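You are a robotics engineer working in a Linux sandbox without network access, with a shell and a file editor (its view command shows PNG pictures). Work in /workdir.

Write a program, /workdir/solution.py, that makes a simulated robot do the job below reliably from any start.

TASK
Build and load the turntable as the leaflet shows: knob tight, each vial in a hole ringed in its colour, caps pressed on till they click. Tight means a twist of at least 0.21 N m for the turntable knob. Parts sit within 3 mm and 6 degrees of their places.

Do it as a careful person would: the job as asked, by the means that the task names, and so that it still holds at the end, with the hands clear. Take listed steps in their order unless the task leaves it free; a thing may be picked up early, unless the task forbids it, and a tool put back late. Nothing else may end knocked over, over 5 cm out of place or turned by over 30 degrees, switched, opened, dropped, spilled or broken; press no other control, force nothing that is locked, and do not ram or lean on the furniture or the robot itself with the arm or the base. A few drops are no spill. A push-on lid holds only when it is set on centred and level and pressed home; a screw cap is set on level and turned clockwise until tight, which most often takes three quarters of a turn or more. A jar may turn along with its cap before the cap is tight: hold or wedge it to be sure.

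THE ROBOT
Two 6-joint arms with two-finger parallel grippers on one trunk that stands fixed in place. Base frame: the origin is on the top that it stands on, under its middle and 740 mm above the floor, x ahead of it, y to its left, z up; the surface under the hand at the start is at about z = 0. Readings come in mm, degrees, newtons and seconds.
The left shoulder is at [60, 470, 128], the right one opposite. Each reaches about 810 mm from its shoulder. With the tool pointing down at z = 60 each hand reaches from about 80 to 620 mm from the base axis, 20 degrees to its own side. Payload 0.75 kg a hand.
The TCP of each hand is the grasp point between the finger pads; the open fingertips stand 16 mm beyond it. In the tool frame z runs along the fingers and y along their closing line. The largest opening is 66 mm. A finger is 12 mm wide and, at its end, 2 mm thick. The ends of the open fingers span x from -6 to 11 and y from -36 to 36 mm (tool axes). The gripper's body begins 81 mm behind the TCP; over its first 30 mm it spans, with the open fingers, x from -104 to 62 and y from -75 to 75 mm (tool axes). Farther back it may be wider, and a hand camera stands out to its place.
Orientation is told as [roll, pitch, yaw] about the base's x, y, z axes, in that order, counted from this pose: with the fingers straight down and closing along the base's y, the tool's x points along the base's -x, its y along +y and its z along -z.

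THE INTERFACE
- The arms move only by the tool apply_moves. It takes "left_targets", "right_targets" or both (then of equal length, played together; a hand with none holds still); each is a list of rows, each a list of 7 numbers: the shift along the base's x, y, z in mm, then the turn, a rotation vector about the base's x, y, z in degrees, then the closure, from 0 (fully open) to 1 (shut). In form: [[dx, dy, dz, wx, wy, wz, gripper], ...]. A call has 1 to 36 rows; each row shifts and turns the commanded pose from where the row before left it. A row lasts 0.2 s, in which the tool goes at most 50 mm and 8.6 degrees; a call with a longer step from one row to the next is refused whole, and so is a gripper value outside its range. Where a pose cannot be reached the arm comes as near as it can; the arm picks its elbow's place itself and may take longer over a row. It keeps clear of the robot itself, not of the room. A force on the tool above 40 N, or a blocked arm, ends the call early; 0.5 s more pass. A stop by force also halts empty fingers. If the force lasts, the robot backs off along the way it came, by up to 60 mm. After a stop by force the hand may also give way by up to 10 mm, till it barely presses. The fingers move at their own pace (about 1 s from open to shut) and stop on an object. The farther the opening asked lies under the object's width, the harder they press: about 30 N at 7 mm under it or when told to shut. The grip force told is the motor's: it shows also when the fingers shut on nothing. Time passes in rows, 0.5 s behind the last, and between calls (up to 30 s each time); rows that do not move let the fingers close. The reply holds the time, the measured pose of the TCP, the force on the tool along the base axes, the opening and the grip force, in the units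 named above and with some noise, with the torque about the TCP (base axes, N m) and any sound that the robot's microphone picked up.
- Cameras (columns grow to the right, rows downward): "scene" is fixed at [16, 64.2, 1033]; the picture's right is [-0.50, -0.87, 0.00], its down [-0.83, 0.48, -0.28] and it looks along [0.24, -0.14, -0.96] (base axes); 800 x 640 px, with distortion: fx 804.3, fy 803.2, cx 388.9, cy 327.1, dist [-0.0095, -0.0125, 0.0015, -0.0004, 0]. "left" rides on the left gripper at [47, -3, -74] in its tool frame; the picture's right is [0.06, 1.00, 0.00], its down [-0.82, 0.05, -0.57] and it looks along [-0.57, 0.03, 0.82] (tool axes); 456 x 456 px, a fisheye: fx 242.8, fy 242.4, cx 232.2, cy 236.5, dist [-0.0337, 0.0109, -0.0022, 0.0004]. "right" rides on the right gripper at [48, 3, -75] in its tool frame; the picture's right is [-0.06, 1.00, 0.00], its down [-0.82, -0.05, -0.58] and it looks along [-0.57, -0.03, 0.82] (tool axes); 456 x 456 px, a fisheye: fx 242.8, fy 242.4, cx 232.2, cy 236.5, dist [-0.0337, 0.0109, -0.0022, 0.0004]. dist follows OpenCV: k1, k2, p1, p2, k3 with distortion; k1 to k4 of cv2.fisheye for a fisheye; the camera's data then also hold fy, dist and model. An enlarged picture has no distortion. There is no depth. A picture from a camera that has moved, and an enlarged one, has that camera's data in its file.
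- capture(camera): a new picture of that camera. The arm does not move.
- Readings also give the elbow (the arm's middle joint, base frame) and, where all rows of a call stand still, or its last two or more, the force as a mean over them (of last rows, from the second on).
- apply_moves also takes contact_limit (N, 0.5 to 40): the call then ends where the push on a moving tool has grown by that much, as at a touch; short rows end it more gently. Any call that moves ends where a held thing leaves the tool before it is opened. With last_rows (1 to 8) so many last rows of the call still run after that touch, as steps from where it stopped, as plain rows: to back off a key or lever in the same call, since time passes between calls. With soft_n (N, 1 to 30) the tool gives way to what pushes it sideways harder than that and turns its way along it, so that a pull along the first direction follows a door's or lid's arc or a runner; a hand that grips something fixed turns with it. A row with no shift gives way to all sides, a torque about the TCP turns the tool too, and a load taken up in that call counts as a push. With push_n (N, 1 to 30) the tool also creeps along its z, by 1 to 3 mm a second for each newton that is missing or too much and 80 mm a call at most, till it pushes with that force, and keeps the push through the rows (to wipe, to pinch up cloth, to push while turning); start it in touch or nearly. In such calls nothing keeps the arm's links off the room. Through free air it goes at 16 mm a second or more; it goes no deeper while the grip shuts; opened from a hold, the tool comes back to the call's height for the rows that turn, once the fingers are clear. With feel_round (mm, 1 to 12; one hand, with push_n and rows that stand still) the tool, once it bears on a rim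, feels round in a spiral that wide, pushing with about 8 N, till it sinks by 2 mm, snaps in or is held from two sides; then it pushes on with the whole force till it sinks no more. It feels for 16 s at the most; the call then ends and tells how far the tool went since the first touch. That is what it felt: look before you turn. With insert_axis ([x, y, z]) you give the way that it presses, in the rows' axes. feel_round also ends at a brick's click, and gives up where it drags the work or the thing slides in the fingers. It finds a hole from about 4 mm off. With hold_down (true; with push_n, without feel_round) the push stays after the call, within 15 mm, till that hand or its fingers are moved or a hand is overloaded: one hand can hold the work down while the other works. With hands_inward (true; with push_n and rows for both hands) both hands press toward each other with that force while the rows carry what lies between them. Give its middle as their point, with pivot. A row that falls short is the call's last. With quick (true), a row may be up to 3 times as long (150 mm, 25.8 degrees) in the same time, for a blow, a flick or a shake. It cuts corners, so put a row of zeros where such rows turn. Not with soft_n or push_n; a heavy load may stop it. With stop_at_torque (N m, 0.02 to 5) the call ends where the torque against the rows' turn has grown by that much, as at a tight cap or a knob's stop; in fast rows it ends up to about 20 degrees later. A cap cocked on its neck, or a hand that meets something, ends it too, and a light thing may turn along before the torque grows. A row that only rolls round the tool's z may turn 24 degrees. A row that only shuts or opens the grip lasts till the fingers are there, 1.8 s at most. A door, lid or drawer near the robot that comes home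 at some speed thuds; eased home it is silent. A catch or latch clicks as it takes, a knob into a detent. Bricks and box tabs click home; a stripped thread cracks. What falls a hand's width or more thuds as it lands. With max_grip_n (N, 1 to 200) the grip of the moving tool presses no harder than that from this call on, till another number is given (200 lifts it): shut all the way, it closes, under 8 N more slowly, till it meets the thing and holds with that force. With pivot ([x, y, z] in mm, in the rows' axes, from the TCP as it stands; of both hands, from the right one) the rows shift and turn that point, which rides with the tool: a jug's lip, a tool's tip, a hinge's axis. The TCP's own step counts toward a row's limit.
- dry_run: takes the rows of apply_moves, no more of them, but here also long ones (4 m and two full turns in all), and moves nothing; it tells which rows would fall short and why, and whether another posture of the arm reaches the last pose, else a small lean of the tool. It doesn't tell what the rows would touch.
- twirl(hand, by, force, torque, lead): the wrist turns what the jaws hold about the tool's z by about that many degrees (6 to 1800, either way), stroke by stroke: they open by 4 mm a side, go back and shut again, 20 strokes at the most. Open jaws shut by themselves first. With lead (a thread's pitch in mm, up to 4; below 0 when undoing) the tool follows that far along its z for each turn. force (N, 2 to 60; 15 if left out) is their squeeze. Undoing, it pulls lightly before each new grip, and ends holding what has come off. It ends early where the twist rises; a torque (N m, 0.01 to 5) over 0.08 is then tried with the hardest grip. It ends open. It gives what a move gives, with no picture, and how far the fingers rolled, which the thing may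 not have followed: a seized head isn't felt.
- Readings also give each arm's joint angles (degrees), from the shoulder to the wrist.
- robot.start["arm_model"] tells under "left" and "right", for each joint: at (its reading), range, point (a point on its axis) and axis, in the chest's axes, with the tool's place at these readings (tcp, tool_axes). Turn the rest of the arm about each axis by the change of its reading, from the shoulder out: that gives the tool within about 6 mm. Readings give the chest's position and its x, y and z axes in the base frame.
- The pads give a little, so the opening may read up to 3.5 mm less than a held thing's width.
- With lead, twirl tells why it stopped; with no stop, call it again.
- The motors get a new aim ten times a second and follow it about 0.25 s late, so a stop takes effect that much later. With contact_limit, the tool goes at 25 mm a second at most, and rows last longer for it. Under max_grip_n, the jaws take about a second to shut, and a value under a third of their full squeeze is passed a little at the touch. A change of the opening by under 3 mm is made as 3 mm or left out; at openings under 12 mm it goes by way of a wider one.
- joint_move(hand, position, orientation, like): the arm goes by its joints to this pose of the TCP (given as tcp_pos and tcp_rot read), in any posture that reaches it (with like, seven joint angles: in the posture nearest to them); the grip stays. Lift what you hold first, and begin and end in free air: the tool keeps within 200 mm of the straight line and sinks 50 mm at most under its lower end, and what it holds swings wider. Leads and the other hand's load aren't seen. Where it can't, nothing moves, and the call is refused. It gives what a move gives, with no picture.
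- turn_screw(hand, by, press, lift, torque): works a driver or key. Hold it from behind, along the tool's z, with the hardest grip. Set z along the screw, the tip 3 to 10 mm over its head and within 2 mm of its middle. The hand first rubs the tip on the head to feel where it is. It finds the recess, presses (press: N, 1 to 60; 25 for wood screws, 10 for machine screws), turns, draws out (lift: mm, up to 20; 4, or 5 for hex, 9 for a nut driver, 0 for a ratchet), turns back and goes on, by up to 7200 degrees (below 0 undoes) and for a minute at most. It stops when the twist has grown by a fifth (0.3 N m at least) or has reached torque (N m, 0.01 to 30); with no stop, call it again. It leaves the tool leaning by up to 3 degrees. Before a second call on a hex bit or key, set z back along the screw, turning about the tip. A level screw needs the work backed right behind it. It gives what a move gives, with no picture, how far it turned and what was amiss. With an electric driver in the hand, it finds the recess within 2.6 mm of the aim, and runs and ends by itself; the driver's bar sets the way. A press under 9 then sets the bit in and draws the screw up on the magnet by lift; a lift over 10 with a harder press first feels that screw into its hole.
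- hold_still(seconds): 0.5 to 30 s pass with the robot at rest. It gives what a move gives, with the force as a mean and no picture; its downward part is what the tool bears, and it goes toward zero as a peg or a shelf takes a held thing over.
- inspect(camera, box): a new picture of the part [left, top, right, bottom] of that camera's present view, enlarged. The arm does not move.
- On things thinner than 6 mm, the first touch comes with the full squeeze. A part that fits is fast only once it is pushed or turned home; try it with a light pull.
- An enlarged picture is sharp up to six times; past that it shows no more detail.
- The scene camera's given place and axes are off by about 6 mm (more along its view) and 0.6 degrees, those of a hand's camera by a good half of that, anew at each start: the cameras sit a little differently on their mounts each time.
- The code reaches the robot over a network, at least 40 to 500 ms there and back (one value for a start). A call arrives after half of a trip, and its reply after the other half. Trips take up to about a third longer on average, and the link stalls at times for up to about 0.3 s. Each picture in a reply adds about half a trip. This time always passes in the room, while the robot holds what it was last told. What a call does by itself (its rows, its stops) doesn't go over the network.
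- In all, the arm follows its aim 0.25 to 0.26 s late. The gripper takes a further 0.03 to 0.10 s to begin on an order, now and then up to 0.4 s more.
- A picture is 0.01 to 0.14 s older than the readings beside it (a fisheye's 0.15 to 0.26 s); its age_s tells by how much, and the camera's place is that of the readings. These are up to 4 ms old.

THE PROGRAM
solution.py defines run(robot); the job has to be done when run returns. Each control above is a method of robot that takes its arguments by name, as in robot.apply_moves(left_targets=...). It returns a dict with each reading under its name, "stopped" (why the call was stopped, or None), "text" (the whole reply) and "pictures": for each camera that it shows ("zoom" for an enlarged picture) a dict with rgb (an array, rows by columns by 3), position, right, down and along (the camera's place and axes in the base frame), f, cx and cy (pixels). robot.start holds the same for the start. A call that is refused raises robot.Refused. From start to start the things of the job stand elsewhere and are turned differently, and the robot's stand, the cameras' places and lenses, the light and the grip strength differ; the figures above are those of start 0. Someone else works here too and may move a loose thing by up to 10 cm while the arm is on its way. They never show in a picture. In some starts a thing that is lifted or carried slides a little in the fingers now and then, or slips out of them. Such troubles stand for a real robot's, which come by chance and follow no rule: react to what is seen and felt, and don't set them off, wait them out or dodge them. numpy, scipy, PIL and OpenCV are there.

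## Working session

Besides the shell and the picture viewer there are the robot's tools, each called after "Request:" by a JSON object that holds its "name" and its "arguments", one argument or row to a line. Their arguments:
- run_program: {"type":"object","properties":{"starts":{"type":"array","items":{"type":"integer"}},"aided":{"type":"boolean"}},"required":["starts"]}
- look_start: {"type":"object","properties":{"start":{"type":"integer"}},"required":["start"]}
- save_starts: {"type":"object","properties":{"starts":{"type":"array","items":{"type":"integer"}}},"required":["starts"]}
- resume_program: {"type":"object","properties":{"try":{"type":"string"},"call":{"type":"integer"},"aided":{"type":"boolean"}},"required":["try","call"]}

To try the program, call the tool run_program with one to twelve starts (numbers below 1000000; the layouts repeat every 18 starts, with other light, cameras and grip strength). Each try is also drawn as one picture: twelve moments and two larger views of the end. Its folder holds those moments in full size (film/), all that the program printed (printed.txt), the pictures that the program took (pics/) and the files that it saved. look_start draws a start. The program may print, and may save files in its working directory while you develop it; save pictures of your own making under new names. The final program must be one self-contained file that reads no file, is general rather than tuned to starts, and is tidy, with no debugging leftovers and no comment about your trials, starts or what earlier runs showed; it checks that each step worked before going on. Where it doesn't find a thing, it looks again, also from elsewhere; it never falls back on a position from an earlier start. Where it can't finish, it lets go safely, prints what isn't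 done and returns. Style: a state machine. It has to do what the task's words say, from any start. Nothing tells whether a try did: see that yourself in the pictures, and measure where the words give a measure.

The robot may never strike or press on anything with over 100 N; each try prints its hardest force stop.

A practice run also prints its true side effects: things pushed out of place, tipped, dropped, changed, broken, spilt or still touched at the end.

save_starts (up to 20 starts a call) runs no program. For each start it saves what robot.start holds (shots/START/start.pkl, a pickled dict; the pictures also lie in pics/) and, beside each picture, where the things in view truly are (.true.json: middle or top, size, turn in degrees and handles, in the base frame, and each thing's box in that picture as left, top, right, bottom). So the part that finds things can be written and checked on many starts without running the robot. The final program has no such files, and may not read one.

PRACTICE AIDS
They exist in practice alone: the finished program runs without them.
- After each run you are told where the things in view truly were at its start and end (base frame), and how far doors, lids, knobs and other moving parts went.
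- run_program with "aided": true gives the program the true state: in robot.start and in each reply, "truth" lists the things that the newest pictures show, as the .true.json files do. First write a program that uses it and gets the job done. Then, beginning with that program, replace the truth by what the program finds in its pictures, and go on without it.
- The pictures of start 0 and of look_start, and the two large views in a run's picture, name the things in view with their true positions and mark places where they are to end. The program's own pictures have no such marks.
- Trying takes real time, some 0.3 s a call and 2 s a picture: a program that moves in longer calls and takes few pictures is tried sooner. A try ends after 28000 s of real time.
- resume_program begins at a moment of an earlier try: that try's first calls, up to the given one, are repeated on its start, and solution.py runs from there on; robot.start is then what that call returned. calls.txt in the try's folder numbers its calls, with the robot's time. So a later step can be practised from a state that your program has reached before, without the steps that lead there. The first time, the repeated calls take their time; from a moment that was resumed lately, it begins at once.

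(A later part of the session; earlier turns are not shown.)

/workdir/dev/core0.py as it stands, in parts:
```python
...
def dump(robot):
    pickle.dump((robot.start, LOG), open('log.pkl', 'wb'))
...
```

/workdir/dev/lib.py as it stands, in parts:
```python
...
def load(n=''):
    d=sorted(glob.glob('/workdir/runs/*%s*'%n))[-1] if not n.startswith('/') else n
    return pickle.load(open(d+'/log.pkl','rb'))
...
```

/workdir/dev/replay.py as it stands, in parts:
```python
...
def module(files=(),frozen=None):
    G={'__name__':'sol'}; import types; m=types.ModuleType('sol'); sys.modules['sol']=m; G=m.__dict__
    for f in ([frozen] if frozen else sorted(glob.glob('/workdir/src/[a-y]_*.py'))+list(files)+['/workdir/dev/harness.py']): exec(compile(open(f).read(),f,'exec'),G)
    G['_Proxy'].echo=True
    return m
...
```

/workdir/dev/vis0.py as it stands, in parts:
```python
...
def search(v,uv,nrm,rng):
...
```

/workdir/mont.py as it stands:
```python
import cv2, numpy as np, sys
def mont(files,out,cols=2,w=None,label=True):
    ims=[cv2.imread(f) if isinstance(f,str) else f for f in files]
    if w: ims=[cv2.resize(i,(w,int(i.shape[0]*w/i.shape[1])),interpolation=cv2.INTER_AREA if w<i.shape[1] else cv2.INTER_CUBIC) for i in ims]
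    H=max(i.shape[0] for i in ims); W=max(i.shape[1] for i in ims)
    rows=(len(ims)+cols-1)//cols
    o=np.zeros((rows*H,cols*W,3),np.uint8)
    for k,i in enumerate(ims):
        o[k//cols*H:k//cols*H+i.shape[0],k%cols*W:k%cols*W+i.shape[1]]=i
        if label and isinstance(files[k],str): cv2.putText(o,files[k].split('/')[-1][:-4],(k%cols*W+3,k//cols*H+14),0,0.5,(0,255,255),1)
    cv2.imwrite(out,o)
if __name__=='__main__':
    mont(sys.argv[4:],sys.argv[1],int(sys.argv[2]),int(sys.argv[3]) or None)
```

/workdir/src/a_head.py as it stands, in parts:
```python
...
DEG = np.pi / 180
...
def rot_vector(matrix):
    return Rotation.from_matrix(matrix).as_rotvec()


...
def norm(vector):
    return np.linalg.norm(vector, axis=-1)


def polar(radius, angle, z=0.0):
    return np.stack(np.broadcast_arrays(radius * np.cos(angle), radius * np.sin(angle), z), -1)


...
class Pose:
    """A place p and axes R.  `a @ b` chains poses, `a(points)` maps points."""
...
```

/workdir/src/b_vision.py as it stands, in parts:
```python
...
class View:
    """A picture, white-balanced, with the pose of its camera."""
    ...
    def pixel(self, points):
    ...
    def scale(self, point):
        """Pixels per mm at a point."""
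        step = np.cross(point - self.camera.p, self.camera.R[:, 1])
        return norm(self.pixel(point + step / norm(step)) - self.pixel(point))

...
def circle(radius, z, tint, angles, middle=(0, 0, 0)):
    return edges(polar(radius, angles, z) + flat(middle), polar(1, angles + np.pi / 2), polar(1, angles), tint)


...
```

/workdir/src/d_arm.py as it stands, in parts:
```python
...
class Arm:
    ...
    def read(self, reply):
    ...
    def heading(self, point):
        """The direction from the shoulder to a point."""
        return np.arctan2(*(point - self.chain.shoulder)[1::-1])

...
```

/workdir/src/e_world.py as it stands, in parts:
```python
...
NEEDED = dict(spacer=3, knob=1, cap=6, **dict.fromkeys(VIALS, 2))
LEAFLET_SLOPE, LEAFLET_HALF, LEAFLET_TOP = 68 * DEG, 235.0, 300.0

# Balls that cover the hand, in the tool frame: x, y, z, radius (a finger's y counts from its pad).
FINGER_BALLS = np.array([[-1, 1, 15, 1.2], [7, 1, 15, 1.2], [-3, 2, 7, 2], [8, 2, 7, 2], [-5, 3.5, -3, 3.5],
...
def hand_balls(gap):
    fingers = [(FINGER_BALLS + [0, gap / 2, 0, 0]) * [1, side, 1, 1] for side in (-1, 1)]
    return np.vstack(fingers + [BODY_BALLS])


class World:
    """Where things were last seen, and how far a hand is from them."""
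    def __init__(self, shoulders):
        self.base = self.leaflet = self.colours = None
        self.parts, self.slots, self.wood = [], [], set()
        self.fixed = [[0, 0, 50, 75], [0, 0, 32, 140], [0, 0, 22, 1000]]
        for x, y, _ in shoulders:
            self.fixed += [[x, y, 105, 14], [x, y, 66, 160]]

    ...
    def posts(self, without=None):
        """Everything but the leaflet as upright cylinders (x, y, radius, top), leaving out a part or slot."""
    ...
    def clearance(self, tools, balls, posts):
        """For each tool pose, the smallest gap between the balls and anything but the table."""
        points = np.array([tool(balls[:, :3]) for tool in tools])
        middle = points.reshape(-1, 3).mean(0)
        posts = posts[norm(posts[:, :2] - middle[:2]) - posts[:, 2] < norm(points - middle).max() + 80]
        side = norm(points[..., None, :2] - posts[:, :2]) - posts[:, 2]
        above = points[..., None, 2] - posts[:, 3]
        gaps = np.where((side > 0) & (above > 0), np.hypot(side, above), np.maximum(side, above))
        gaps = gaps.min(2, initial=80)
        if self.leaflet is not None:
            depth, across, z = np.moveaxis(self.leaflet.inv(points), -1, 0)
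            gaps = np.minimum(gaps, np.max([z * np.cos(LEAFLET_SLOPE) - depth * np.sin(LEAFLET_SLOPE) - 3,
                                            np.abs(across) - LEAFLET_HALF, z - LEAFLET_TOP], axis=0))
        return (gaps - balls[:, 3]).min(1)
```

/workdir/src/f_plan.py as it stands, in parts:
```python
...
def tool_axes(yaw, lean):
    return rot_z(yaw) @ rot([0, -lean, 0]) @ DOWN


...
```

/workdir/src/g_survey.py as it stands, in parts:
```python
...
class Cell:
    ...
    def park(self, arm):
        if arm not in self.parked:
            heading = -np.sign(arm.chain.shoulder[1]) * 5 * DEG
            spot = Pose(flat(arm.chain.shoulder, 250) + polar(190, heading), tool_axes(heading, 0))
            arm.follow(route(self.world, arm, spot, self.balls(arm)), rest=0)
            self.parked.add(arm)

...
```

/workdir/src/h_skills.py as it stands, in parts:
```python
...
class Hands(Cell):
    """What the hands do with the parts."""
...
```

```bash
cd /workdir && cat src/f_plan.py src/g_survey.py src/h_skills.py
```

```text
# ---------------------------------------------------------------- planning

LEANS = np.radians([0, 10, 19, 27, 34, 40, -10, -19])
GRIP_HEIGHT = dict(spacer=10.0, knob=11.0, cap=9.0, plate=12.0, **dict.fromkeys(VIALS, 29.0))
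HOVER = 45.0                            # the hand looks at a part from this far above its grasp


def tool_axes(yaw, lean):
    return rot_z(yaw) @ rot([0, -lean, 0]) @ DOWN


def grasp(kind, lean):
    """The tool's pose in the frame of the part that it holds."""
    axes = tool_axes(0, lean)
    return Pose(UP * GRIP_HEIGHT[kind] - axes @ [0 if kind == 'knob' else 2.5, 0, 10], axes)


def open_gap(kind):
    return 2 * RADIUS[kind] + 16


def release_gap(kind):
    return 2 * RADIUS[kind] + 8


def stance_cost(world, arm, tool, gap, posts, rise):
    """How awkward a tool pose is, with the way up from it; infinite where it will not do."""
    if not (arm.reaches(tool) and arm.reaches(tool.raised(rise))):
        return np.inf
    room = world.clearance([tool.raised(h) for h in np.linspace(0, rise, 4)], hand_balls(gap), posts).min()
    if room < 1:
        return np.inf
    q = arm.joints(tool)
    return (max(0, 14 - room) / 4) ** 2 + (q[5] / 2) ** 2 + q[3] ** 2 + (max(0, 35 - q[2] / DEG) / 15) ** 2


@dataclass
class Plan:
    """One hand's way to take a part and put it somewhere; the yaws are those of the grasp."""
    cost: float
    arm: Arm
    lean: float
    take_yaw: float
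    put_yaw: float


def plans(world, arms, part, goal, slot=None):
    """The ways to bring a part to a goal with one grasp, the best first."""
    kind, found = part.kind, []
    posts_here, posts_there = world.posts(part), world.posts(slot or part)
    for arm, lean in itertools.product(arms, [0] if slot and kind == 'knob' else LEANS):
        if max(norm((pose.p - arm.chain.shoulder)[:2]) for pose in (part.pose, goal)) > 600 + 200 * abs(lean):
            continue
        hand, yaws = grasp(kind, lean), around(24)
        take = np.array([stance_cost(world, arm, part.pose @ Pose(R=rot_z(yaw)) @ hand, open_gap(kind),
                                     posts_here, HOVER) for yaw in yaws])
        put = np.array([stance_cost(world, arm, goal @ Pose(R=rot_z(yaw)) @ hand, release_gap(kind),
                                    posts_there, 38) for yaw in yaws])
        if slot and kind == 'plate':
            i = j = (take + put).argmin()
        else:
            i, j = take.argmin(), put.argmin()
        if np.isfinite(take[i] + put[j]):
            found.append(Plan(take[i] + put[j] + (lean / (20 * DEG)) ** 2, arm, lean, yaws[i], yaws[j]))
    return sorted(found, key=lambda plan: plan.cost)


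def within_reach(arm, tool):
    """The pose itself, or the first one toward the shoulder that the arm reaches."""
    inward = -polar(8, arm.heading(tool.p))
    for _ in range(30):
        if arm.reaches(tool, 0):
            break
        tool = tool.shifted(inward)
    return tool


def route(world, arm, target, balls):
    """The lowest clear way to a tool pose, as a list of joint angles."""
    start, posts = arm.tool, world.posts()
    ends = world.clearance([start, target], balls, posts)
    best = (-np.inf, None)
    for detour, level in itertools.product((0, 150), (0, 100, 135, 175, 230, 300)):
        corners = [within_reach(arm, tool.raised(max(0, level - tool.p[2]))) for tool in (start, target)]
        middle = [arm.joints(tool) for tool in corners]
        if detour:
            half = arm.pose(np.mean(middle, 0))
            middle.insert(1, arm.joints(half.shifted(-polar(detour, arm.heading(half.p)))))
        path = (arm.line(corners[0])[:-1] + middle + arm.line(target, corners[1])) if level or detour else middle[1:]
        tools = [arm.pose(q) for a, b in zip([arm.q] + path, path)
                 for q in np.linspace(a, b, 2 + int(norm(b - a) / (3 * DEG)))[1:]]
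        away = np.array([[norm(tool.p - end.p) for end in (start, target)] for tool in tools])
        needed = np.minimum(22, (ends - 2 + .12 * away).min(1))
        lowest = np.array([(tool(balls[:, :3])[:, 2] - balls[:, 3]).min() for tool in tools])
        spare = min((world.clearance(tools, balls, posts) - needed).min(), (lowest - np.minimum(25, .2 * away.min(1))).min())
        if spare >= 0:
            return path
        best = max(best, (spare, path), key=lambda entry: entry[0])
    return best[1]


def viewpoint(world, arm, point, distance, balls, roll=0.0, lean=0.0, aside=(38.0, 0.0)):
    """A tool pose that shows a point above the fingers, as near the wished roll and lean as can be."""
    posts, options = world.posts(), []
    for turn, tip, further in itertools.product(np.radians(np.arange(-150, 151, 15)), LEANS, (0, 40)):
        cost = ((turn - roll) / (45 * DEG)) ** 2 + ((tip - lean) / (15 * DEG)) ** 2 + further / 30
        options.append((cost, turn, tip, further))
    for _, turn, tip, further in sorted(options):
        axes = tool_axes(arm.heading(point) + turn, tip)
        tool = Pose(point - axes @ [*aside, distance + further], axes)
        if arm.reaches(tool) and world.clearance([tool], balls, posts)[0] > 28:
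            return tool
    return None


# ---------------------------------------------------------------- the robot in its room

class Trouble(Exception):
    """A step did not work out."""


class Cell:
    """The two arms and what they know of the table: moving about, and looking for things."""

    def __init__(self, robot):
        self.robot = robot
        self.arms = [Arm(robot, 'left'), Arm(robot, 'right')]
        self.world = World([arm.chain.shoulder for arm in self.arms])
        self.calibration = Calibration(self.arms)
        self.parked = set()
        self.held = None

    def balls(self, arm):
        balls = hand_balls(max(arm.gap, FULL_GAP * (1 - arm.closure)))
        if self.held and self.held.arm is arm:
            load = part_balls(self.held.kind)
            balls = np.vstack([balls, np.c_[self.held.pose(load[:, :3]), load[:, 3]]])
        return balls

    def park(self, arm):
        if arm not in self.parked:
            heading = -np.sign(arm.chain.shoulder[1]) * 5 * DEG
            spot = Pose(flat(arm.chain.shoulder, 250) + polar(190, heading), tool_axes(heading, 0))
            arm.follow(route(self.world, arm, spot, self.balls(arm)), rest=0)
            self.parked.add(arm)

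    def travel(self, arm, tool):
        for other in self.arms:
            if other is not arm:
                self.park(other)
        self.parked.discard(arm)
        if not arm.follow(route(self.world, arm, tool, self.balls(arm)), rest=5):
            raise Trouble(f'the {arm.side} arm was stopped on its way')

    def nearest(self, point):
        return min(self.arms, key=lambda arm: norm((point - arm.chain.shoulder)[:2]))

    def look_at(self, arm, point, distance, **wishes):
        """A view of a point, or None where the arm cannot get one."""
        tool = viewpoint(self.world, arm, point, distance, self.balls(arm), **wishes)
        if tool is None:
            return None
        self.travel(arm, tool)
        return arm.look()

    def scene(self):
        for arm in self.arms:
            self.park(arm)
        return View(self.robot.capture(camera='scene')['pictures']['scene'])

    def spot_discs(self, view, middle, half, slack):
        """Look for the base and the loose plate in a view: the fits, by name."""
        world, fits = self.world, {}
        base = search_base(view, middle, half, slack)
        if base and abs(base.pose.p[2]) < 40:
            fits['base'], world.base = base, base.pose.levelled(0)
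        plate = search_plate(view, middle, half, slack, colours=world.colours)
        if plate and abs(plate[0].pose.p[2]) < 40:
            fits['plate'], world.colours = plate
            world.parts = [p for p in world.parts if p.kind != 'plate'] + [Part('plate', plate[0].pose.levelled(0))]
        return fits

    def disc_place(self, disc):
        return self.world.base.p if disc == 'base' else self.world.of_kind('plate')[0].pose.p

    def sight(self, arm, disc, roll, lean, distance):
        """Take one calibration view of a disc."""
        point = flat(self.disc_place(disc), BASE_TOP if disc == 'base' else PLATE_THICK)
        view = self.look_at(arm, point, distance, roll=roll * DEG, lean=lean * DEG)
        if view is None:
            return
        for name, fit in self.spot_discs(view, point, 220, 5).items():
            if fit.count > (125 if name == 'base' else 200):
                self.calibration.add(arm, view, name, fit)
        if self.calibration.sightings:
            self.calibration.update()

    def note(self, view):
        """Enter all the loose things that a view shows."""
        for kind in MARKS:
            for pose, likeness in search_parts(view, kind):
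                self.world.note(kind, pose, likeness)
        self.world.wood |= {(12 * round(x / 12), 12 * round(y / 12)) for x, y, _ in search_wood(view)}

    def sweep(self, points, roll=0.0, distance=175.0):
        """Look over the table, until each of the points has been in plain view."""
        world = self.world
        points = np.array([p for p in points if not world.behind_leaflet(p) and not world.on_disc(p)
                           and all(norm(p[:2] - post[:2]) > post[2] for post in world.fixed)])
        while len(points):
            arm = min(self.arms, key=lambda a: (a in self.parked, a.side))
            mine = points[[self.nearest(p + [0, -60, 0]) is arm for p in points]]
            if not len(mine):
                arm, mine = self.nearest(points[0] + [0, -60, 0]), points
            first = mine[norm(mine - arm.tool.p).argmin()]
            middle = mine[norm(mine - first) < 130].mean(0)
            view = self.look_at(arm, middle, distance, roll=roll)
            done = norm(points - first) < 1
            if view is not None:
                self.note(view)
                margin = np.vstack([polar(22, around(6), 0), UP * 45])
                done |= np.array([view.shows(p + margin).all() for p in points]) & (norm(points - view.camera.p) < 340)
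            points = points[~done]


# ---------------------------------------------------------------- taking and putting

# Height above the table at which the foot of a part first meets what guides it.
ENTRY = dict(spacer=PIN_TOP, plate=SPINDLE_TOP, knob=SPINDLE_TOP, cap=BASE_TOP + 45,
             **dict.fromkeys(VIALS, PLATE_SEAT + PLATE_THICK))


@dataclass
class Held:
    arm: Arm
    kind: str
    pose: Pose          # of the part, in the tool frame
    gap: float


class Hands(Cell):
    """What the hands do with the parts."""

    def shape(self, kind):
        return plate_shape(self.world.colours) if kind == 'plate' else SHAPES[kind]

    def locate(self, arm, part):
        """The exact pose of a loose part near where it was last seen, or None."""
        view = arm.look()
        if part.kind == 'plate':
            fit = fit_shape(view, self.shape('plate'), part.pose, [9, 9, 1.5, .5, .5, 3], 5)
            dbg('locate plate', fit.pose.p - part.pose.p, fit.share, fit.count)
            return fit.pose if fit.share > .6 else None
        self.note(view)
        poses = [pose for pose, _ in search_parts(view, part.kind) if norm(pose.p - part.pose.p) < 16]
        if not poses:
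            return None
        close = arm.zoom(view, poses[0]([0, 0, HEIGHT[part.kind] / 2]), 70)
        fit = fit_shape(close, SHAPES[part.kind], poses[0], [3, 3, .8, .3, .3, .01], 1.5)
        dbg('locate', part.kind, fit.pose.p - poses[0].p, fit.share, fit.count)
        return fit.pose if fit.share > .5 else None

    def take(self, plan, part):
        arm, kind = plan.arm, part.kind
        hand = Pose(R=rot_z(plan.take_yaw)) @ grasp(kind, plan.lean)
        arm.closure = 0.0
        self.travel(arm, (part.pose @ hand).raised(HOVER))
        pose = self.locate(arm, part)
        if pose is None:
            raise Trouble(f'the {kind} is not where it was')
        part.pose = pose if kind == 'plate' else Pose(pose.p)
        tool = part.pose @ hand
        arm.closure = 1 - open_gap(kind) / FULL_GAP
        arm.follow([arm.joints(tool.raised(HOVER - 15))], rest=2)
        arm.follow(arm.line(tool.raised(5)), stride=8, contact_limit=8)
        for _ in range(3):
            arm.follow(arm.line(tool), stride=4, rest=5, contact_limit=8)
            error = (arm.tool @ hand.inv)(UP * GRIP_HEIGHT[kind]) - part.pose(UP * GRIP_HEIGHT[kind])
            dbg('take error', error, arm.stopped, arm.force)
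            if norm(error) < 1.3:
                break
        arm.grip(0)
        hold = arm.tool.inv @ part.pose
        hold = Pose(hold.p, swing(hold.R[:, 2], hold.R[:, 2] * [1, 0, 1] / norm(hold.R[::2, 2])) @ hold.R)
        hold.p[1] = 0
        self.held = Held(arm, kind, hold, arm.gap)
        dbg('gripped', arm.gap, arm.squeeze, hold.p)
        self.world.parts.remove(part)
        part.pose = part.pose.levelled(0)
        arm.follow(arm.line(arm.tool.raised(HOVER)), stride=20, rest=4)
        dbg('lifted', arm.gap, arm.squeeze, arm.force, arm.text[arm.text.find('chest axes'):][70:])

    def measure_hold(self, wide):
        held, arm = self.held, self.held.arm
        guess = arm.tool @ held.pose
        view = wide if held.kind == 'plate' else arm.zoom(wide, guess([0, 0, HEIGHT[held.kind] / 2]), 60)
        across = arm.tool.R[:, 1]
        axes = np.c_[np.cross(across, guess.R[:, 2]), across, guess.R[:, 2]]
        fit = fit_shape(view, self.shape(held.kind), guess, [2, .7, 2, 1, 5, 2 if held.kind == 'plate' else .01], 2.5, axes)
        dbg('hold', (fit.pose.p - guess.p) @ axes, rot_vector(fit.pose.R @ guess.R.T) @ axes / DEG, fit.share, fit.count)
        if fit.share > .5:
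            held.pose = arm.tool.inv @ fit.pose

    def mask(self, view):
        """Hide the parts that stand in the way of the turntable's edges."""
        for slot in self.world.slots:
            if slot.filled and slot.kind != 'plate' and not (slot.kind == 'spacer' and self.world.has('plate')):
                view.hide(body(slot.kind, self.world.seat(slot), low=20 if slot.kind in VIALS else 0), 3)
        if self.held and self.held.kind != 'plate':
            view.hide(body(self.held.kind, self.held.arm.tool @ self.held.pose), 4)

    def fit_turntable(self, view, reach):
        world = self.world
        self.mask(view)
        if world.has('plate'):
            lift = Pose(UP * PLATE_SEAT)
            fit = fit_shape(view, self.shape('plate'), world.base @ lift, [6, 6, 1.5, .4, .4, 3], reach)
            fit.pose = fit.pose @ lift.inv
        else:
            fit = fit_shape(view, base_shape, world.base, [6, 6, 1, .3, .3, 3], reach)
        dbg('turntable', fit.pose.p - world.base.p, rot_vector(fit.pose.R @ world.base.R.T) / DEG, fit.share, fit.count)
        return fit

    def overview(self, arm, axes):
        world = self.world
        point = flat(world.base.p, PLATE_SEAT if world.has('plate') else BASE_TOP)
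        lean = np.arcsin(axes[:, 2] @ np.cross(axes[:, 1], UP))
        roll = wrap(np.arctan2(-axes[0, 1], axes[1, 1]) - arm.heading(point))
        view = self.look_at(arm, point, 125, roll=roll, lean=lean)
        world.base = world.base.levelled(0)
        fit = self.fit_turntable(view, 5)
        if fit.share < .6:
            found = search_base(view, world.base.p, 150, 1)
            if not found:
                raise Trouble('turntable lost')
            fit = found
        world.base = fit.pose

    def align(self, arm, goal, drop):
        """Stand so that the shoulder alone, sinking by `drop`, brings the held part's foot to the goal."""
        hold = self.held.pose
        ideal = arm.joints(goal @ hold.inv)
        sink = np.eye(6)[1] / -arm.chain.jacobian(ideal, goal.p)[2, 1]
        for attempt in range(9):
            q = arm.q
            for _ in range(2):
                q = q + sink * ((arm.pose(q) @ hold).p[2] - goal.p[2])
            landing = arm.pose(q) @ hold
            miss, turn = (goal.p - landing.p)[:2], norm(rot_vector(goal.R @ landing.R.T))
            dbg('align', miss, turn / DEG, (arm.tool @ hold).p[2] - goal.p[2])
            if norm(miss) < .4 and turn < 1.2 * DEG or attempt == 8:
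                return q
            if turn > 1.2 * DEG or norm(miss) > 2.5:
                target = ideal - drop * sink
            else:
                target = arm.q.copy()
                wrist = arm.chain.jacobian(q, landing.p)[:2, 3:5]
                step = np.linalg.solve(wrist, miss)
                target[3:5] += np.where(norm(wrist.T) * np.abs(step) > .22, step, 0)
            arm.follow([target], rest=5)
```

```bash
cd /workdir && cat dev/e7.py dev/harness.py dev/build.py dev/replay.py dev/fits.py dev/calls.py
```

```text
def survey(c, robot):
    w=c.world
    v=c.scene(); f=c.spot_discs(v,[300,50],300,1); dbg('scene',list(f))
    w.leaflet=search_leaflet(v,w.base.p); b0=w.base.p
    L,R=c.arms
    if not w.of_kind('plate'): w.parts.append(Part('plate',Pose([300,230,0])))
    for arm,disc,views in ((R,'base',((0,0,150),(70,0,130),(-70,15,130),(20,-19,140),(-20,27,130))),(L,'plate',((0,0,150),(70,0,130),(-70,15,130),(20,-19,140))),(L,'base',((0,27,130),))):
        for r,l,d in views:
            c.sight(arm,disc,r,l,d)
    w.base=c.calibration.discs['base']; w.of_kind('plate')[0].pose=c.calibration.discs['plate']
    if norm(w.base.p-b0)<25: w.leaflet=w.leaflet.shifted(w.base.p-b0)
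    c.sweep([np.array([x,y,0.]) for x in range(-30,650,50) for y in range(-560,420,50) if x<480 or y<250])
    dbg('cal',c.calibration.cost,np.degrees(L.offsets),np.degrees(R.offsets),{k:len(w.of_kind(k)) for k in NEEDED})
    w.lay_out()
def sound(a): return a.text[a.text.find('chest axes'):].split('\n',1)[-1].replace('\n',' ')[:300] if '\n' in a.text[a.text.find('chest axes'):] else ''
def put(c,plan,slot,seen=False):
    w=c.world; arm=plan.arm; kind=slot.kind
    def goal(): return (w.seat(slot)@Pose(R=rot_z(plan.put_yaw if kind!='plate' else 0))).raised(ENTRY[kind]-slot.place[2])
    if kind!='plate':
        h=c.held.pose; c.held.pose=Pose(h.p,h.R@rot_z(plan.take_yaw))
        c.overview(arm,(goal()@c.held.pose.inv).R)
    c.travel(arm,(goal()@c.held.pose.inv).raised(14))
    wide=arm.look()
    if kind!='plate':
        import copy; v=copy.deepcopy(wide); f=c.fit_turntable(v,2)
        if f.share>.6 and f.count>50: w.base=f.pose
    c.measure_hold(wide)
    g=goal(); q=c.align(arm,g,7)
    hold=c.held.pose; foot=lambda: w.seat(slot).inv((arm.tool@hold).p)
    arm.follow([q+(q-arm.q)*.3],stride=3,rest=3,contact_limit=8); dbg('entry',foot(),arm.stopped,arm.force,sound(arm))
    if kind not in('cap','knob'):
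        t=arm.tool.raised(-foot()[2]-2)
        arm.follow(arm.line(t),stride=4,rest=3,contact_limit=8); dbg('seat',foot(),arm.stopped,arm.force,sound(arm))
        if foot()[2]>4:
            arm.play(arm.rest(4),push_n=8,feel_round=4,insert_axis=[0,0,-1]); arm.lag=LAG.mean(0); dbg('feel',foot(),arm.stopped,arm.force,sound(arm))
    elif kind=='knob':
        arm.follow(arm.line(arm.tool.raised(-6)),stride=2,rest=3,contact_limit=6); dbg('seat',foot(),arm.stopped,arm.force,sound(arm))
        arm.zoom(wide,(arm.tool@hold).p,120)
        for i in range(3):
            arm.read(c.robot.twirl(hand=arm.side,by=1500,force=25,torque=.3,lead=1.25)); dbg('twirl',foot(),arm.stopped,arm.force,arm.torque,arm.text[:arm.text.find('t: ')],sound(arm))
            c.fit_turntable(arm.look(),5)
            if 'tight' in arm.text or 'twist' in arm.text: break
    else:
        for i in range(6):
            arm.follow(arm.line(arm.tool.raised(-5)),stride=2,rest=3,contact_limit=15); dbg('press',foot(),arm.stopped,arm.force,sound(arm))
            if 'click' in arm.text: break
    arm.grip(release_gap(kind)); c.held=None; slot.filled=True
    arm.follow(arm.line(arm.tool.raised(45)),stride=15,rest=3); dbg('left',arm.stopped,sound(arm))
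def run(robot):
    c=Hands(robot); survey(c,robot); w=c.world
    for slot in w.slots[:4]:
        best=[]
        for p in w.of_kind(slot.kind):
            if p.likeness>.5: best+=[(pl,p) for pl in plans(w,c.arms,p,w.seat(slot),slot)[:1]]
        if not best: print('no plan',slot.name); break
        plan,p=min(best,key=lambda b:b[0].cost); dbg('==',slot.name,plan.arm.side,plan.lean/DEG,plan.cost,p.pose.p)
        if slot.kind=='plate':
            c.overview(plan.arm,(w.seat(slot)@Pose(R=rot_z(plan.put_yaw))@grasp('plate',plan.lean)).R)
        c.take(plan,p); put(c,plan,slot)
    c.overview(c.arms[1],DOWN)

# ---- development harness (not part of the final program)
import pickle as _pk, traceback as _tb, time as _tm
np.set_printoptions(precision=2,suppress=True,linewidth=220,floatmode='fixed')
_DBG=[]
def dbg(*a):
    _DBG.append('[%d] '%len(_Proxy.log)+' '.join(str(round(x,2)) if isinstance(x,float) else str(x) for x in a))
    if _Proxy.echo: print(_DBG[-1])
def _strip(r):
    r=dict(r); r['pictures']={k:{a:b for a,b in p.items() if a!='rgb'} for k,p in r.get('pictures',{}).items()}; return r
class _Proxy:
    log=[]; echo=False
    def __init__(s,r): s._r=r; s.start=r.start; s.Refused=r.Refused
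    def __getattr__(s,n):
        f=getattr(s._r,n)
        def g(**k):
            try: r=f(**k)
            except s.Refused as e:
                s.log.append((n,k,'REFUSED '+str(e))); raise
            s.log.append((n,k,_strip(r))); return r
        return g
_run=run
def run(robot):
    p=_Proxy(robot); t=_tm.time()
    try: _run(p)
    except Exception: print(_tb.format_exc()[-900:])
    finally:
        if not _Proxy.echo:
            _pk.dump((robot.start,p.log),open('calls.pkl','wb')); open('dbg.txt','w').write('\n'.join(_DBG)+'\n')
        print('calls',len(p.log),'real %d'%(_tm.time()-t))
import glob,sys
src=''.join(open(f).read().rstrip('\n')+'\n\n\n' for f in sorted(glob.glob('/workdir/src/[a-y]_*.py')))
if len(sys.argv)>1 and sys.argv[1]=='final':
    import re
    src=''.join(l for l in src.splitlines(True) if not l.lstrip().startswith('dbg('))
    open('/workdir/solution.py','w').write(src.rstrip('\n')+'\n')
else:
    open('/workdir/solution.py','w').write(src+''.join(open(f).read() for f in sys.argv[1:])+open('/workdir/dev/harness.py').read())
"""replay logged replies through the current code: replay(run_dir, extra_files, hook)"""
import glob,pickle,sys,os,cv2,numpy as np
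sys.path.insert(0,'/workdir')
from mont import mont
class Done(BaseException): pass
class Fake:
    class Refused(Exception): pass
    def __init__(s,d):
        s.d=d; s.start,s.log=pickle.load(open(d+'/calls.pkl','rb')); s.i=0; s.stop=10**9
        s.pics=sorted((f for f in glob.glob(d+'/pics/*.png') if not os.path.basename(f).startswith('000_')),key=lambda f:int(os.path.basename(f).split('_')[0]))
        s.pic={}; k=0
        for i,(n,kw,r) in enumerate(s.log):
            if isinstance(r,dict) and r['pictures']: s.pic[i]=s.pics[k]; k+=1
    def reply(s,i):
        r=s.log[i][2]
        if isinstance(r,str): raise s.Refused(r)
        r=dict(r); r['pictures']={k:dict(p,rgb=cv2.imread(s.pic[i])[...,::-1].copy()) for k,p in r['pictures'].items()}
        return r
    def __getattr__(s,n):
        def g(**k):
            if s.i>=min(len(s.log),s.stop): raise Done
            if s.log[s.i][0]!=n: print('DIVERGED at',s.i,n,s.log[s.i][0]); raise Done
            s.i+=1; return s.reply(s.i-1)
        return g
def rundir(n): return sorted(glob.glob('/workdir/runs/*%s'%n))[-1]
def module(files=(),frozen=None):
    G={'__name__':'sol'}; import types; m=types.ModuleType('sol'); sys.modules['sol']=m; G=m.__dict__
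    for f in ([frozen] if frozen else sorted(glob.glob('/workdir/src/[a-y]_*.py'))+list(files)+['/workdir/dev/harness.py']): exec(compile(open(f).read(),f,'exec'),G)
    G['_Proxy'].echo=True
    return m
def play(m,d,stop=10**9,echo=False):
    f=Fake(d); f.stop=stop; m._Proxy.log.clear(); m._DBG.clear()
    if not echo: m.dbg=lambda *a:None
    try: m.run(f)
    except Done: pass
    return f
def truth(d):
    s=int(d.split('start')[-1])%18; T={}
    for f in glob.glob('/workdir/shots/%d/pics/*.true.json'%s):
        import json; j=json.load(open(f)); j=j if isinstance(j,list) else j.get('things',j)
        for t in j: T[(t['name'],tuple(t['centre']))]=t
    return T
# usage: fits.py run experiment first last [cols width]: overlays of the fits made in calls first..last (frozen code of that run)
from replay import *
import lib
d=rundir(sys.argv[1]); a,b=int(sys.argv[2]),int(sys.argv[3])
m=module(frozen=d+'/solution.py'); ims=[]
old=m.fit_shape
def fs(v,shape,g,sp,reach,*k,**kw):
    f=old(v,shape,g,sp,reach,*k,**kw); fr=sys._getframe(1).f_code.co_name; n=len(m._Proxy.log)
    if a<=n<=b and not fr.startswith('search') and (len(sys.argv)<7 or fr in sys.argv[6]):
        lib.find_edges=m.find_edges; im=lib.overlay(v,[(shape,f.pose)],1); cv2.putText(im,'%d %s %.2f'%(n,fr,f.share),(4,16),0,.5,(0,255,255)); ims.append(im)
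    return f
m.fit_shape=fs
play(m,d,b+1)
mont(ims,'../v/a.png',int(sys.argv[4]) if len(sys.argv)>4 else 4,int(sys.argv[5]) if len(sys.argv)>5 else 400)
from replay import *
import re
np.set_printoptions(precision=1,suppress=True,linewidth=220)
f=Fake(rundir(sys.argv[1]))
def extra(t): return ' | '.join(l for l in t.split('\n') if not re.match(r'(t|(left|right)_[a-z_ ]+|chest \w+):',l) and 'joints allow' not in l)
for i,(n,k,r) in enumerate(f.log,1):
    if isinstance(r,str): print(i,n,r[:200]); continue
    h='left' if 'left_targets' in k or k.get('hand')=='left' else 'right'
    inr=len(sys.argv)>3 and int(sys.argv[2])<=i<=int(sys.argv[3])
    if n in('capture','inspect'):
        if inr: print(i,n,os.path.basename(f.pic[i-1]))
        continue
    x=extra(r['text'])
    if inr or (len(sys.argv)==2 and x and 'changed by as much' not in x):
        rows=np.array(k.get(h+'_targets',[[0]*7])); print(i,n,h[0],len(rows),rows[:,:3].sum(0),{a:b for a,b in k.items() if 'targets' not in a and a!='hand'} or '',r.get('t'),r.get(h+'_tcp_pos'),'F',r.get(h+'_contact_force'),r.get(h+'_finger_gap'),x[:420])
```

```bash
cd /workdir && ls runs | tail -20 && cat runs/010_start3/dbg.txt | cut -c1-200 && ls runs/010_start3
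```

```text
002_start9
003_start9
004_start10
005_start14
006_start10
007_start10
008_start0
008_start10
008_start13
008_start17
008_start2
008_start6
009_start14
009_start4
009_start9
010_start14
010_start3
[3] scene ['base', 'plate']
[62] cal 24.05 [-0.36  0.08  0.22  1.14 -0.00  2.51] [-0.47  0.07 -0.01  0.15  1.50  2.50] {'spacer': 3, 'knob': 1, 'cap': 5, 'blue': 2, 'green': 2, 'orange': 2}
[62] == spacer 1 left 0.0 0.11 [221.75 179.16  -0.00]
[66] locate spacer [0.21 0.24 1.34] 0.75 88
[69] take error [-1.79  1.57 -3.49] None [-1.70  2.70  0.70]
[70] take error [-1.56 -0.43 -3.20] None [ 0.30  0.30 -1.00]
[71] take error [ 0.11  0.75 -1.80] None [-0.40 -0.40 -1.80]
[72] gripped 12.8 33.2 [ 2.27  0.00 18.58]
[73] lifted 12.8 32.9 [ 0.90  0.40 -2.30] 
[75] turntable [0.20 1.39 0.70] [ 0.05  0.19 -0.08] 0.98 138
[77] turntable [-0.25 -0.98 -0.10] [ 0.07 -0.01 -0.37] 0.98 95
[78] hold [ 0.08  0.41 -0.01] [-0.17  0.28  0.00] 0.96 55
[78] align [ 1.84 -3.78] 1.62 13.76
[79] align [-1.37  0.20] 0.21 8.99
[80] align [-0.19 -0.33] 0.21 8.71
[81] entry [-0.15 -0.53 19.16] None [-1.40  3.50  1.00] 
[82] seat [-0.24 -0.55  1.28] stopped in row 8 (left hand): the force on the tool changed by as much as was asked; the commanded pose now lies on the row's line, as far along as the tool got [-1.60  4
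[84] left None 
[84] == spacer 2 left 0.0 0.19 [268.01  95.04   0.00]
[87] locate spacer [0.11 0.14 1.01] 0.82 88
[90] take error [ 1.47 -0.68  0.92] None [-0.60  0.00  1.80]
[91] take error [ 0.53 -0.68 -0.24] None [-1.40  1.00 -0.20]
[92] gripped 12.2 33.0 [ 2.15  0.00 18.67]
[93] lifted 12.2 33.1 [ 0.20 -0.70 -1.70] 
[95] turntable [-0.60  0.60  0.78] [-0.03  0.04  0.17] 0.98 137
[97] turntable [ 0.10 -0.52 -0.23] [-0.03 -0.01  0.00] 0.97 72
[98] hold [-0.03  0.28  0.40] [0.00 0.15 0.00] 0.94 54
[98] align [ 0.32 -0.39] 1.74 9.75
[99] align [ 0.41 -0.28] 0.39 -1.39
[100] align [0.39 0.82] 0.85 -0.94
[101] align [-0.48 -0.58] 0.9 -0.47
[102] align [ 0.30 -0.10] 0.78 0.14
[103] entry [ 0.31  0.07 24.15] None [ 1.90 -2.20 -1.30] 
[104] seat [ 0.02 -0.19  5.43] None [ 1.50 -2.70  1.20] 
[105] feel [-2.70 -0.74 -3.22] None [-5.80  1.80 13.90] 
[107] left None 
[107] == spacer 3 left 0.0 0.03 [-15.81 125.89  -0.00]
[111] locate spacer [0.37 0.08 2.25] 0.7 88
[114] take error [-0.59  0.15 -0.40] None [0.10 0.10 0.80]
[115] gripped 12.2 33.4 [ 1.92  0.00 18.39]
[116] lifted 12.2 32.8 [ 0.20 -1.20 -2.20] 
[118] turntable [ 1.56 -1.96  0.06] [ 0.06  0.01 -4.00] 0.77 39
[120] turntable [-1.93  2.77  0.87] [-0.07  0.04  0.28] 0.73 92
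[121] hold [-0.13  0.33  1.68] [ 0.10 -0.27  0.00] 0.9 52
[121] align [ 0.90 -1.24] 1.57 20.29
[122] align [-0.73 -0.84] 0.29 1.56
[123] align [-0.30 -0.35] 0.28 1.37
[124] align [-0.30 -0.24] 0.31 1.27
[125] entry [ 1.22  0.47 21.20] None [-1.40  1.90  1.30] 
[126] seat [ 1.61  0.94 -0.39] stopped in row 8 (left hand): the force on the tool changed by as much as was asked; the commanded pose now lies on the row's line, as far along as the tool got [ 0.30 -
[128] left None 
[128] == hole plate left 0.0 0.21 [350.72 224.36   0.00]
[130] turntable [0.76 0.73 0.71] [0.04 0.17 4.63] 0.97 135
[132] locate plate [ 0.05 -0.48  0.09] 0.99 248
[135] take error [-0.47  0.41 -2.27] None [-0.80  0.90  1.20]
[136] take error [-0.07  0.21 -1.87] None [-0.70 -0.60 -1.30]
[137] take error [-0.17  0.96 -1.39] None [ 0.20  0.60 -1.30]
[138] gripped 29.1 33.1 [ 2.51  0.00 21.19]
[139] lifted 29.1 33.1 [-0.30 -0.40 -3.30] 
[141] hold [-0.20  0.15  0.30] [-0.20  0.01 -0.02] 0.94 172
[141] align [2.96 0.39] 1.86 15.94
[142] align [0.32 0.18] 0.38 4.91
[143] entry [ 0.02 -0.73 25.83] None [-2.00  1.80 -0.20] 
[144] seat [ 0.63 -0.35  0.23] stopped in row 12 (left hand): the force on the tool changed by as much as was asked; the commanded pose now lies on the row's line, as far along as the tool got [-0.60 
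[146] left None 
[149] turntable [-0.43 -0.76  0.12] [-0.11  0.16  0.08] 0.76 274
calls.pkl
calls.txt
dbg.txt
film
film.png
pics
printed.txt
solution.py
```

View /workdir/start0/pics/000_scene.png

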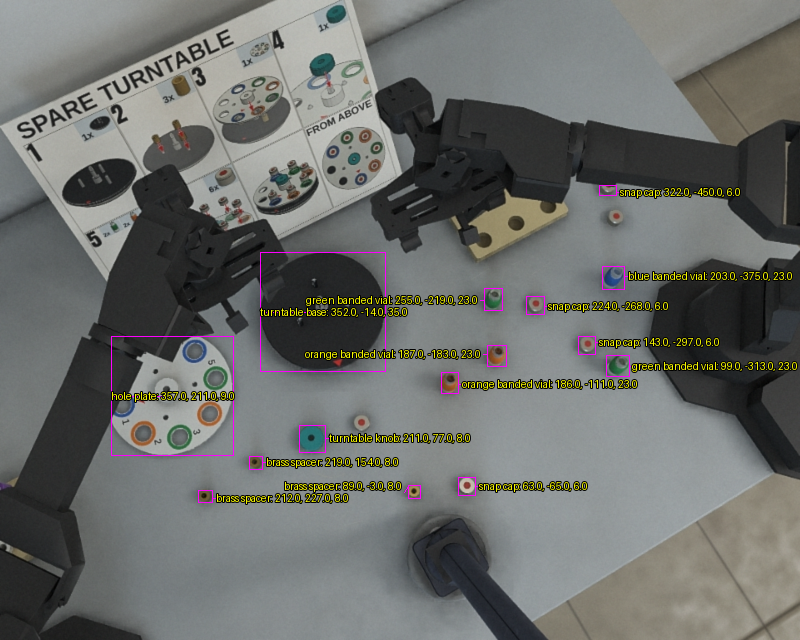

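```bash
cd /workdir && cat > dev/e8.py <<'E'
def run(robot):
    c=Hands(robot); out=[]
    for arm,dirs in zip(c.arms,((90,45,0,120),(-90,-30))):
        c.park(c.arms[0]); c.park(c.arms[1])
        for d in dirs:
            for yaw in (0,90,-90):
                for z in (20,70,120,170,220):
                    p0=polar(260,d*DEG,z); R=tool_axes(arm.heading(p0*.4)+yaw*DEG,0)
                    first=np.r_[p0-arm.reading.p,rot_vector(R@arm.reading.R.T)/DEG,0]
                    rows=[list(map(float,first))]+[[*map(float,polar(-7,d*DEG)),0,0,0,0]]*35
                    r=robot.dry_run(**{arm.side+'_targets':rows})
                    out.append((arm.side,d,yaw,z,R,r))
    import pickle; pickle.dump(out,open('dry.pkl','wb'))
    print(out[0][-1]['text'][:900])
E
python3 dev/build.py dev/e8.py
```

```text
(no output)
```

Request:
{"name": "run_program", "arguments": {
  "starts": [3]
}}

```text
start 3: the program ran to its end; ended at 39 s after 92 calls; force stops 0; side effects: none; picture: runs/011_start3/film.png
truly, at the start (base frame, mm): turntable base middle [281.0, -23.0, 35.0], turned -88.0 degrees; brass spacer middle [222.0, 181.0, 8.0], turned -58.0 degrees; brass spacer middle [-13.0, 128.0, 8.0], turned 43.0 degrees; brass spacer middle [269.0, 99.0, 8.0], turned 136.0 degrees; hole plate middle [352.0, 225.0, 9.0], turned 7.0 degrees; blue banded vial middle [233.0, -186.0, 23.0], turned 134.0 degrees; orange banded vial middle [154.0, 149.0, 23.0], turned -12.0 degrees; green banded vial middle [93.0, -155.0, 23.0], turned -8.0 degrees; orange banded vial middle [366.0, -326.0, 23.0], turned 25.0 degrees; green banded vial middle [418.0, -90.0, 23.0], turned -116.0 degrees; blue banded vial middle [142.0, -138.0, 23.0], turned 133.0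 degrees; turntable knob middle [95.0, 284.0, 8.0], turned 117.0 degrees; snap cap middle [544.0, -183.0, 6.0], turned 23.0 degrees; snap cap middle [416.0, 14.0, 6.0], turned -166.0 degrees; snap cap middle [312.0, -321.0, 6.0], turned 160.0 degrees; snap cap middle [50.0, -104.0, 6.0], turned 61.0 degrees
truly, at the end (base frame, mm): turntable base middle [281.0, -23.0, 35.0], turned -88.0 degrees; brass spacer middle [222.0, 181.0, 8.0], turned -58.0 degrees; brass spacer middle [-13.0, 128.0, 8.0], turned 43.0 degrees; brass spacer middle [269.0, 99.0, 8.0], turned 136.0 degrees; hole plate middle [352.0, 225.0, 9.0], turned 7.0 degrees; blue banded vial middle [233.0, -186.0, 23.0], turned 134.0 degrees; orange banded vial middle [154.0, 149.0, 23.0], turned -12.0 degrees; green banded vial middle [93.0, -155.0, 23.0], turned -8.0 degrees; orange banded vial middle [366.0, -326.0, 23.0], turned 25.0 degrees; green banded vial middle [418.0, -90.0, 23.0], turned -116.0 degrees; blue banded vial middle [142.0, -138.0, 23.0], turned 133.0 degrees; turntable knob middle [95.0, 284.0, 8.0], turned 117.0 degrees; snap cap middle [544.0, -183.0, 6.0], turned 23.0 degrees; snap cap middle [416.0, 14.0, 6.0], turned -166.0 degrees; snap cap middle [312.0, -321.0, 6.0], turned 160.0 degrees; snap cap middle [50.0, -104.0, 6.0], turned 61.0 degrees
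left hand would fall short: row 20, 21, 22, 23, 24, 25, 26, 27, 28, 29, 30, 31, 32, 33, 34, 35, 36 (row 20: the arm would meet the robot's body; short by 4.0 mm and 0.0 degrees; no clear posture reaches the last pose from here)
calls 92 real 16
```

```bash
cd /workdir/dev && cat > t10.py <<'E'
import pickle,re
o=pickle.load(open('../runs/011_start3/dry.pkl','rb'))
cur=None
for side,d,yaw,z,R,r in o:
    t=r['text']; m=re.search(r'\(row (\d+): ([^;]*); short by ([\d.]+)',t)
    if (side,d,yaw)!=cur: print(); print(side,d,yaw,end=': '); cur=(side,d,yaw)
    print('z%d'%z, '%3d %s'%(260-7*(int(m[1])-1)+float(m[3]),m[2][-8:]) if m else '-',end=' | ')
print(); print(o[0][-1].keys()); print(o[0][-1]['left hand would fall short'][:100])
E
python3 t10.py; python3 calls.py 010_start3 | cut -c1-330
```

```text
left 90 0: z20 131 t's body | z70 129 t's body | z120 122 t's body | z170  39 t's body | z220  37 t's body | 
left 90 90: z20 108 t's body | z70  94 t's body | z120  89 t's body | z170  74 t's body | z220  20 t's body | 
left 90 -90: z20 415 houlder) | z70 404 houlder) | z120 395 houlder) | z170 389 houlder) | z220 386 houlder) | 
left 45 0: z20  97 t's body | z70  69 t's body | z120  60 t's body | z170  47 t's body | z220  35 t's body | 
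left 45 90: z20  93 t's body | z70  65 t's body | z120  43 t's body | z170  32 t's body | z220 - | 
left 45 -90: z20  94 t's body | z70  64 t's body | z120  64 t's body | z170  62 t's body | z220  53 t's body | 
left 0 0: z20 107 t's body | z70  83 t's body | z120  61 t's body | z170  45 t's body | z220  28 t's body | 
left 0 90: z20  83 t's body | z70  64 t's body | z120  48 t's body | z170  30 t's body | z220 - | 
left 0 -90: z20 118 t's body | z70 101 t's body | z120  85 t's body | z170  68 t's body | z220  51 t's body | 
left 120 0: z20  99 t's body | z70 110 t's body | z120 129 t's body | z170 145 t's body | z220 152 t's body | 
left 120 90: z20  96 t's body | z70  94 t's body | z120 108 t's body | z170 113 t's body | z220 110 t's body | 
left 120 -90: z20 501 houlder) | z70 491 houlder) | z120 483 houlder) | z170 477 houlder) | z220 474 houlder) | 
right -90 0: z20 132 t's body | z70 129 t's body | z120 124 t's body | z170 105 t's body | z220  35 t's body | 
right -90 90: z20 416 houlder) | z70 405 houlder) | z120 396 houlder) | z170 390 houlder) | z220 386 houlder) | 
right -90 -90: z20 378 t's body | z70  92 t's body | z120  89 t's body | z170  79 t's body | z220  61 t's body | 
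right -30 0: z20 111 t's body | z70  86 t's body | z120  68 t's body | z170  55 t's body | z220  38 t's body | 
right -30 90: z20  95 t's body | z70  95 t's body | z120  88 t's body | z170  76 t's body | z220  62 t's body | 
right -30 -90: z20  84 t's body | z70  62 t's body | z120  51 t's body | z170  36 t's body | z220  19 t's body | 
dict_keys(['stopped', 'text', 'left hand would fall short', 'pictures'])
row 20, 21, 22, 23, 24, 25, 26, 27, 28, 29, 30, 31, 32, 33, 34, 35, 36 (row 20: the arm would meet t
105 apply_moves l 4 [0. 0. 0.] {'push_n': 8, 'feel_round': 4, 'insert_axis': [0, 0, -1]} 245.1 [317.7, -24.2, 42.6] F [-5.8, 1.8, 13.9] 12.2 the left tool went since the first touch: [2.7, 0.9, -3.1]
108 apply_moves l 36 [-348.8  141.1   46.4]  258.0 [-15.8, 122.0, 155.8] F [-0.5, -0.4, 1.6] 65.8 left hand out of reach, approached as far as the arm can: row 36 (row 36: the arm would meet the robot's body; short by 16.0 mm and 0.0 degrees)
117 apply_moves l 35 [ 302.8 -157.8   86.5]  273.9 [-15.0, 122.3, 135.8] F [0.6, -0.3, -2.2] 12.2 left hand out of reach, approached as far as the arm can: row 4 (row 4: the arm would meet the robot's body; short by 7.0 mm and 0.0 degrees)
```

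```bash
cd /workdir && python3 - <<'E'
import re
s=open('src/e_world.py').read()
s=s.replace("""self.fixed = [[0, 0, 50, 75], [0, 0, 32, 140], [0, 0, 22, 1000]]""","""self.fixed = [[0, 0, 50, 70]]""")
s=s.replace("""        gaps = gaps.min(2, initial=80)
""","""        gaps = np.minimum(gaps.min(2, initial=80), norm(np.cross(points - MAST_FOOT, MAST_AXIS)) - MAST_R)
""")
s=s.replace("""LEAFLET_SLOPE, LEAFLET_HALF, LEAFLET_TOP = 68 * DEG, 235.0, 300.0
""","""LEAFLET_SLOPE, LEAFLET_HALF, LEAFLET_TOP = 68 * DEG, 235.0, 300.0
MAST_FOOT, MAST_AXIS, MAST_R = np.array([0, 0, 66.0]), np.array([-.317, 0, .948]), 27.0       # the robot's trunk
""")
open('src/e_world.py','w').write(s)
E
cd dev && cat > t10.py <<'E'
import pickle,re
from replay import *
m=module(['/workdir/dev/e8.py'])
o=pickle.load(open('../runs/011_start3/dry.pkl','rb'))
cur=None; w=m.World([])
for side,d,yaw,z,R,r in o:
    t=r['text']; k=re.search(r'\(row (\d+): ([^;]*); short by ([\d.]+)',t)
    if (side,d,yaw)!=cur: print(); print(side,d,yaw,end=': '); cur=(side,d,yaw)
    if k and 'body' in k[2]:
        rr=260-7*(int(k[1])-1)+float(k[3])
        print('%5.0f'%w.clearance([m.Pose(m.polar(rr,d*m.DEG,z),R)],m.hand_balls(66),w.posts())[0],end=' ')
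ims=[]
for s in (1,5,8,11,14,16):
    st=pickle.load(open('../shots/%d/start.pkl'%s,'rb')); v=m.View(st['pictures']['scene']); im=st['pictures']['scene']['rgb'][...,::-1].copy()
    for h in range(0,500,25):
        p=m.MAST_FOOT+h*m.MAST_AXIS; cv2.circle(im,tuple(int(x) for x in v.pixel(p)),int(27*v.scale(p)),(0,255,255),1)
    ims.append(im); print(); print(s,v.camera.p.round(),end='')
mont(ims,'../v/a.png',3,420)
E
python3 t10.py
```

```text
left 90 0:    -6    -2     2   -11    -8 
left 90 90:     3    -8    -6    -2    -3 
left 90 -90: 
left 45 0:    -1    -8    -6    -5     1 
left 45 90:    -5    -9    -5    -4 
left 45 -90:    -1   -14   -10    -4    -1 
left 0 0:     3    -4     2     3     3 
left 0 90:     0    -2    -1    -3 
left 0 -90:     1     1     1     1     1 
left 120 0:   -10   -18   -13    -6    -3 
left 120 90:    -7   -21   -14    -9    -4 
left 120 -90: 
right -90 0:    -5    -2     3     6    -9 
right -90 90: 
right -90 -90:    38   -10    -6    -0     7 
right -30 0:     5     0     4     7     9 
right -30 90:    -9     0     5     7     8 
right -30 -90:    -1    -4     1     1     1 
1 [  13.00   76.00 1096.00]
5 [  86.00   27.00 1046.00]
8 [ -57.00 -302.00 1391.00]
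11 [   8.00    5.00 1038.00]
14 [-359.00 -588.00  452.00]
16 [-115.00  541.00  924.00]
```

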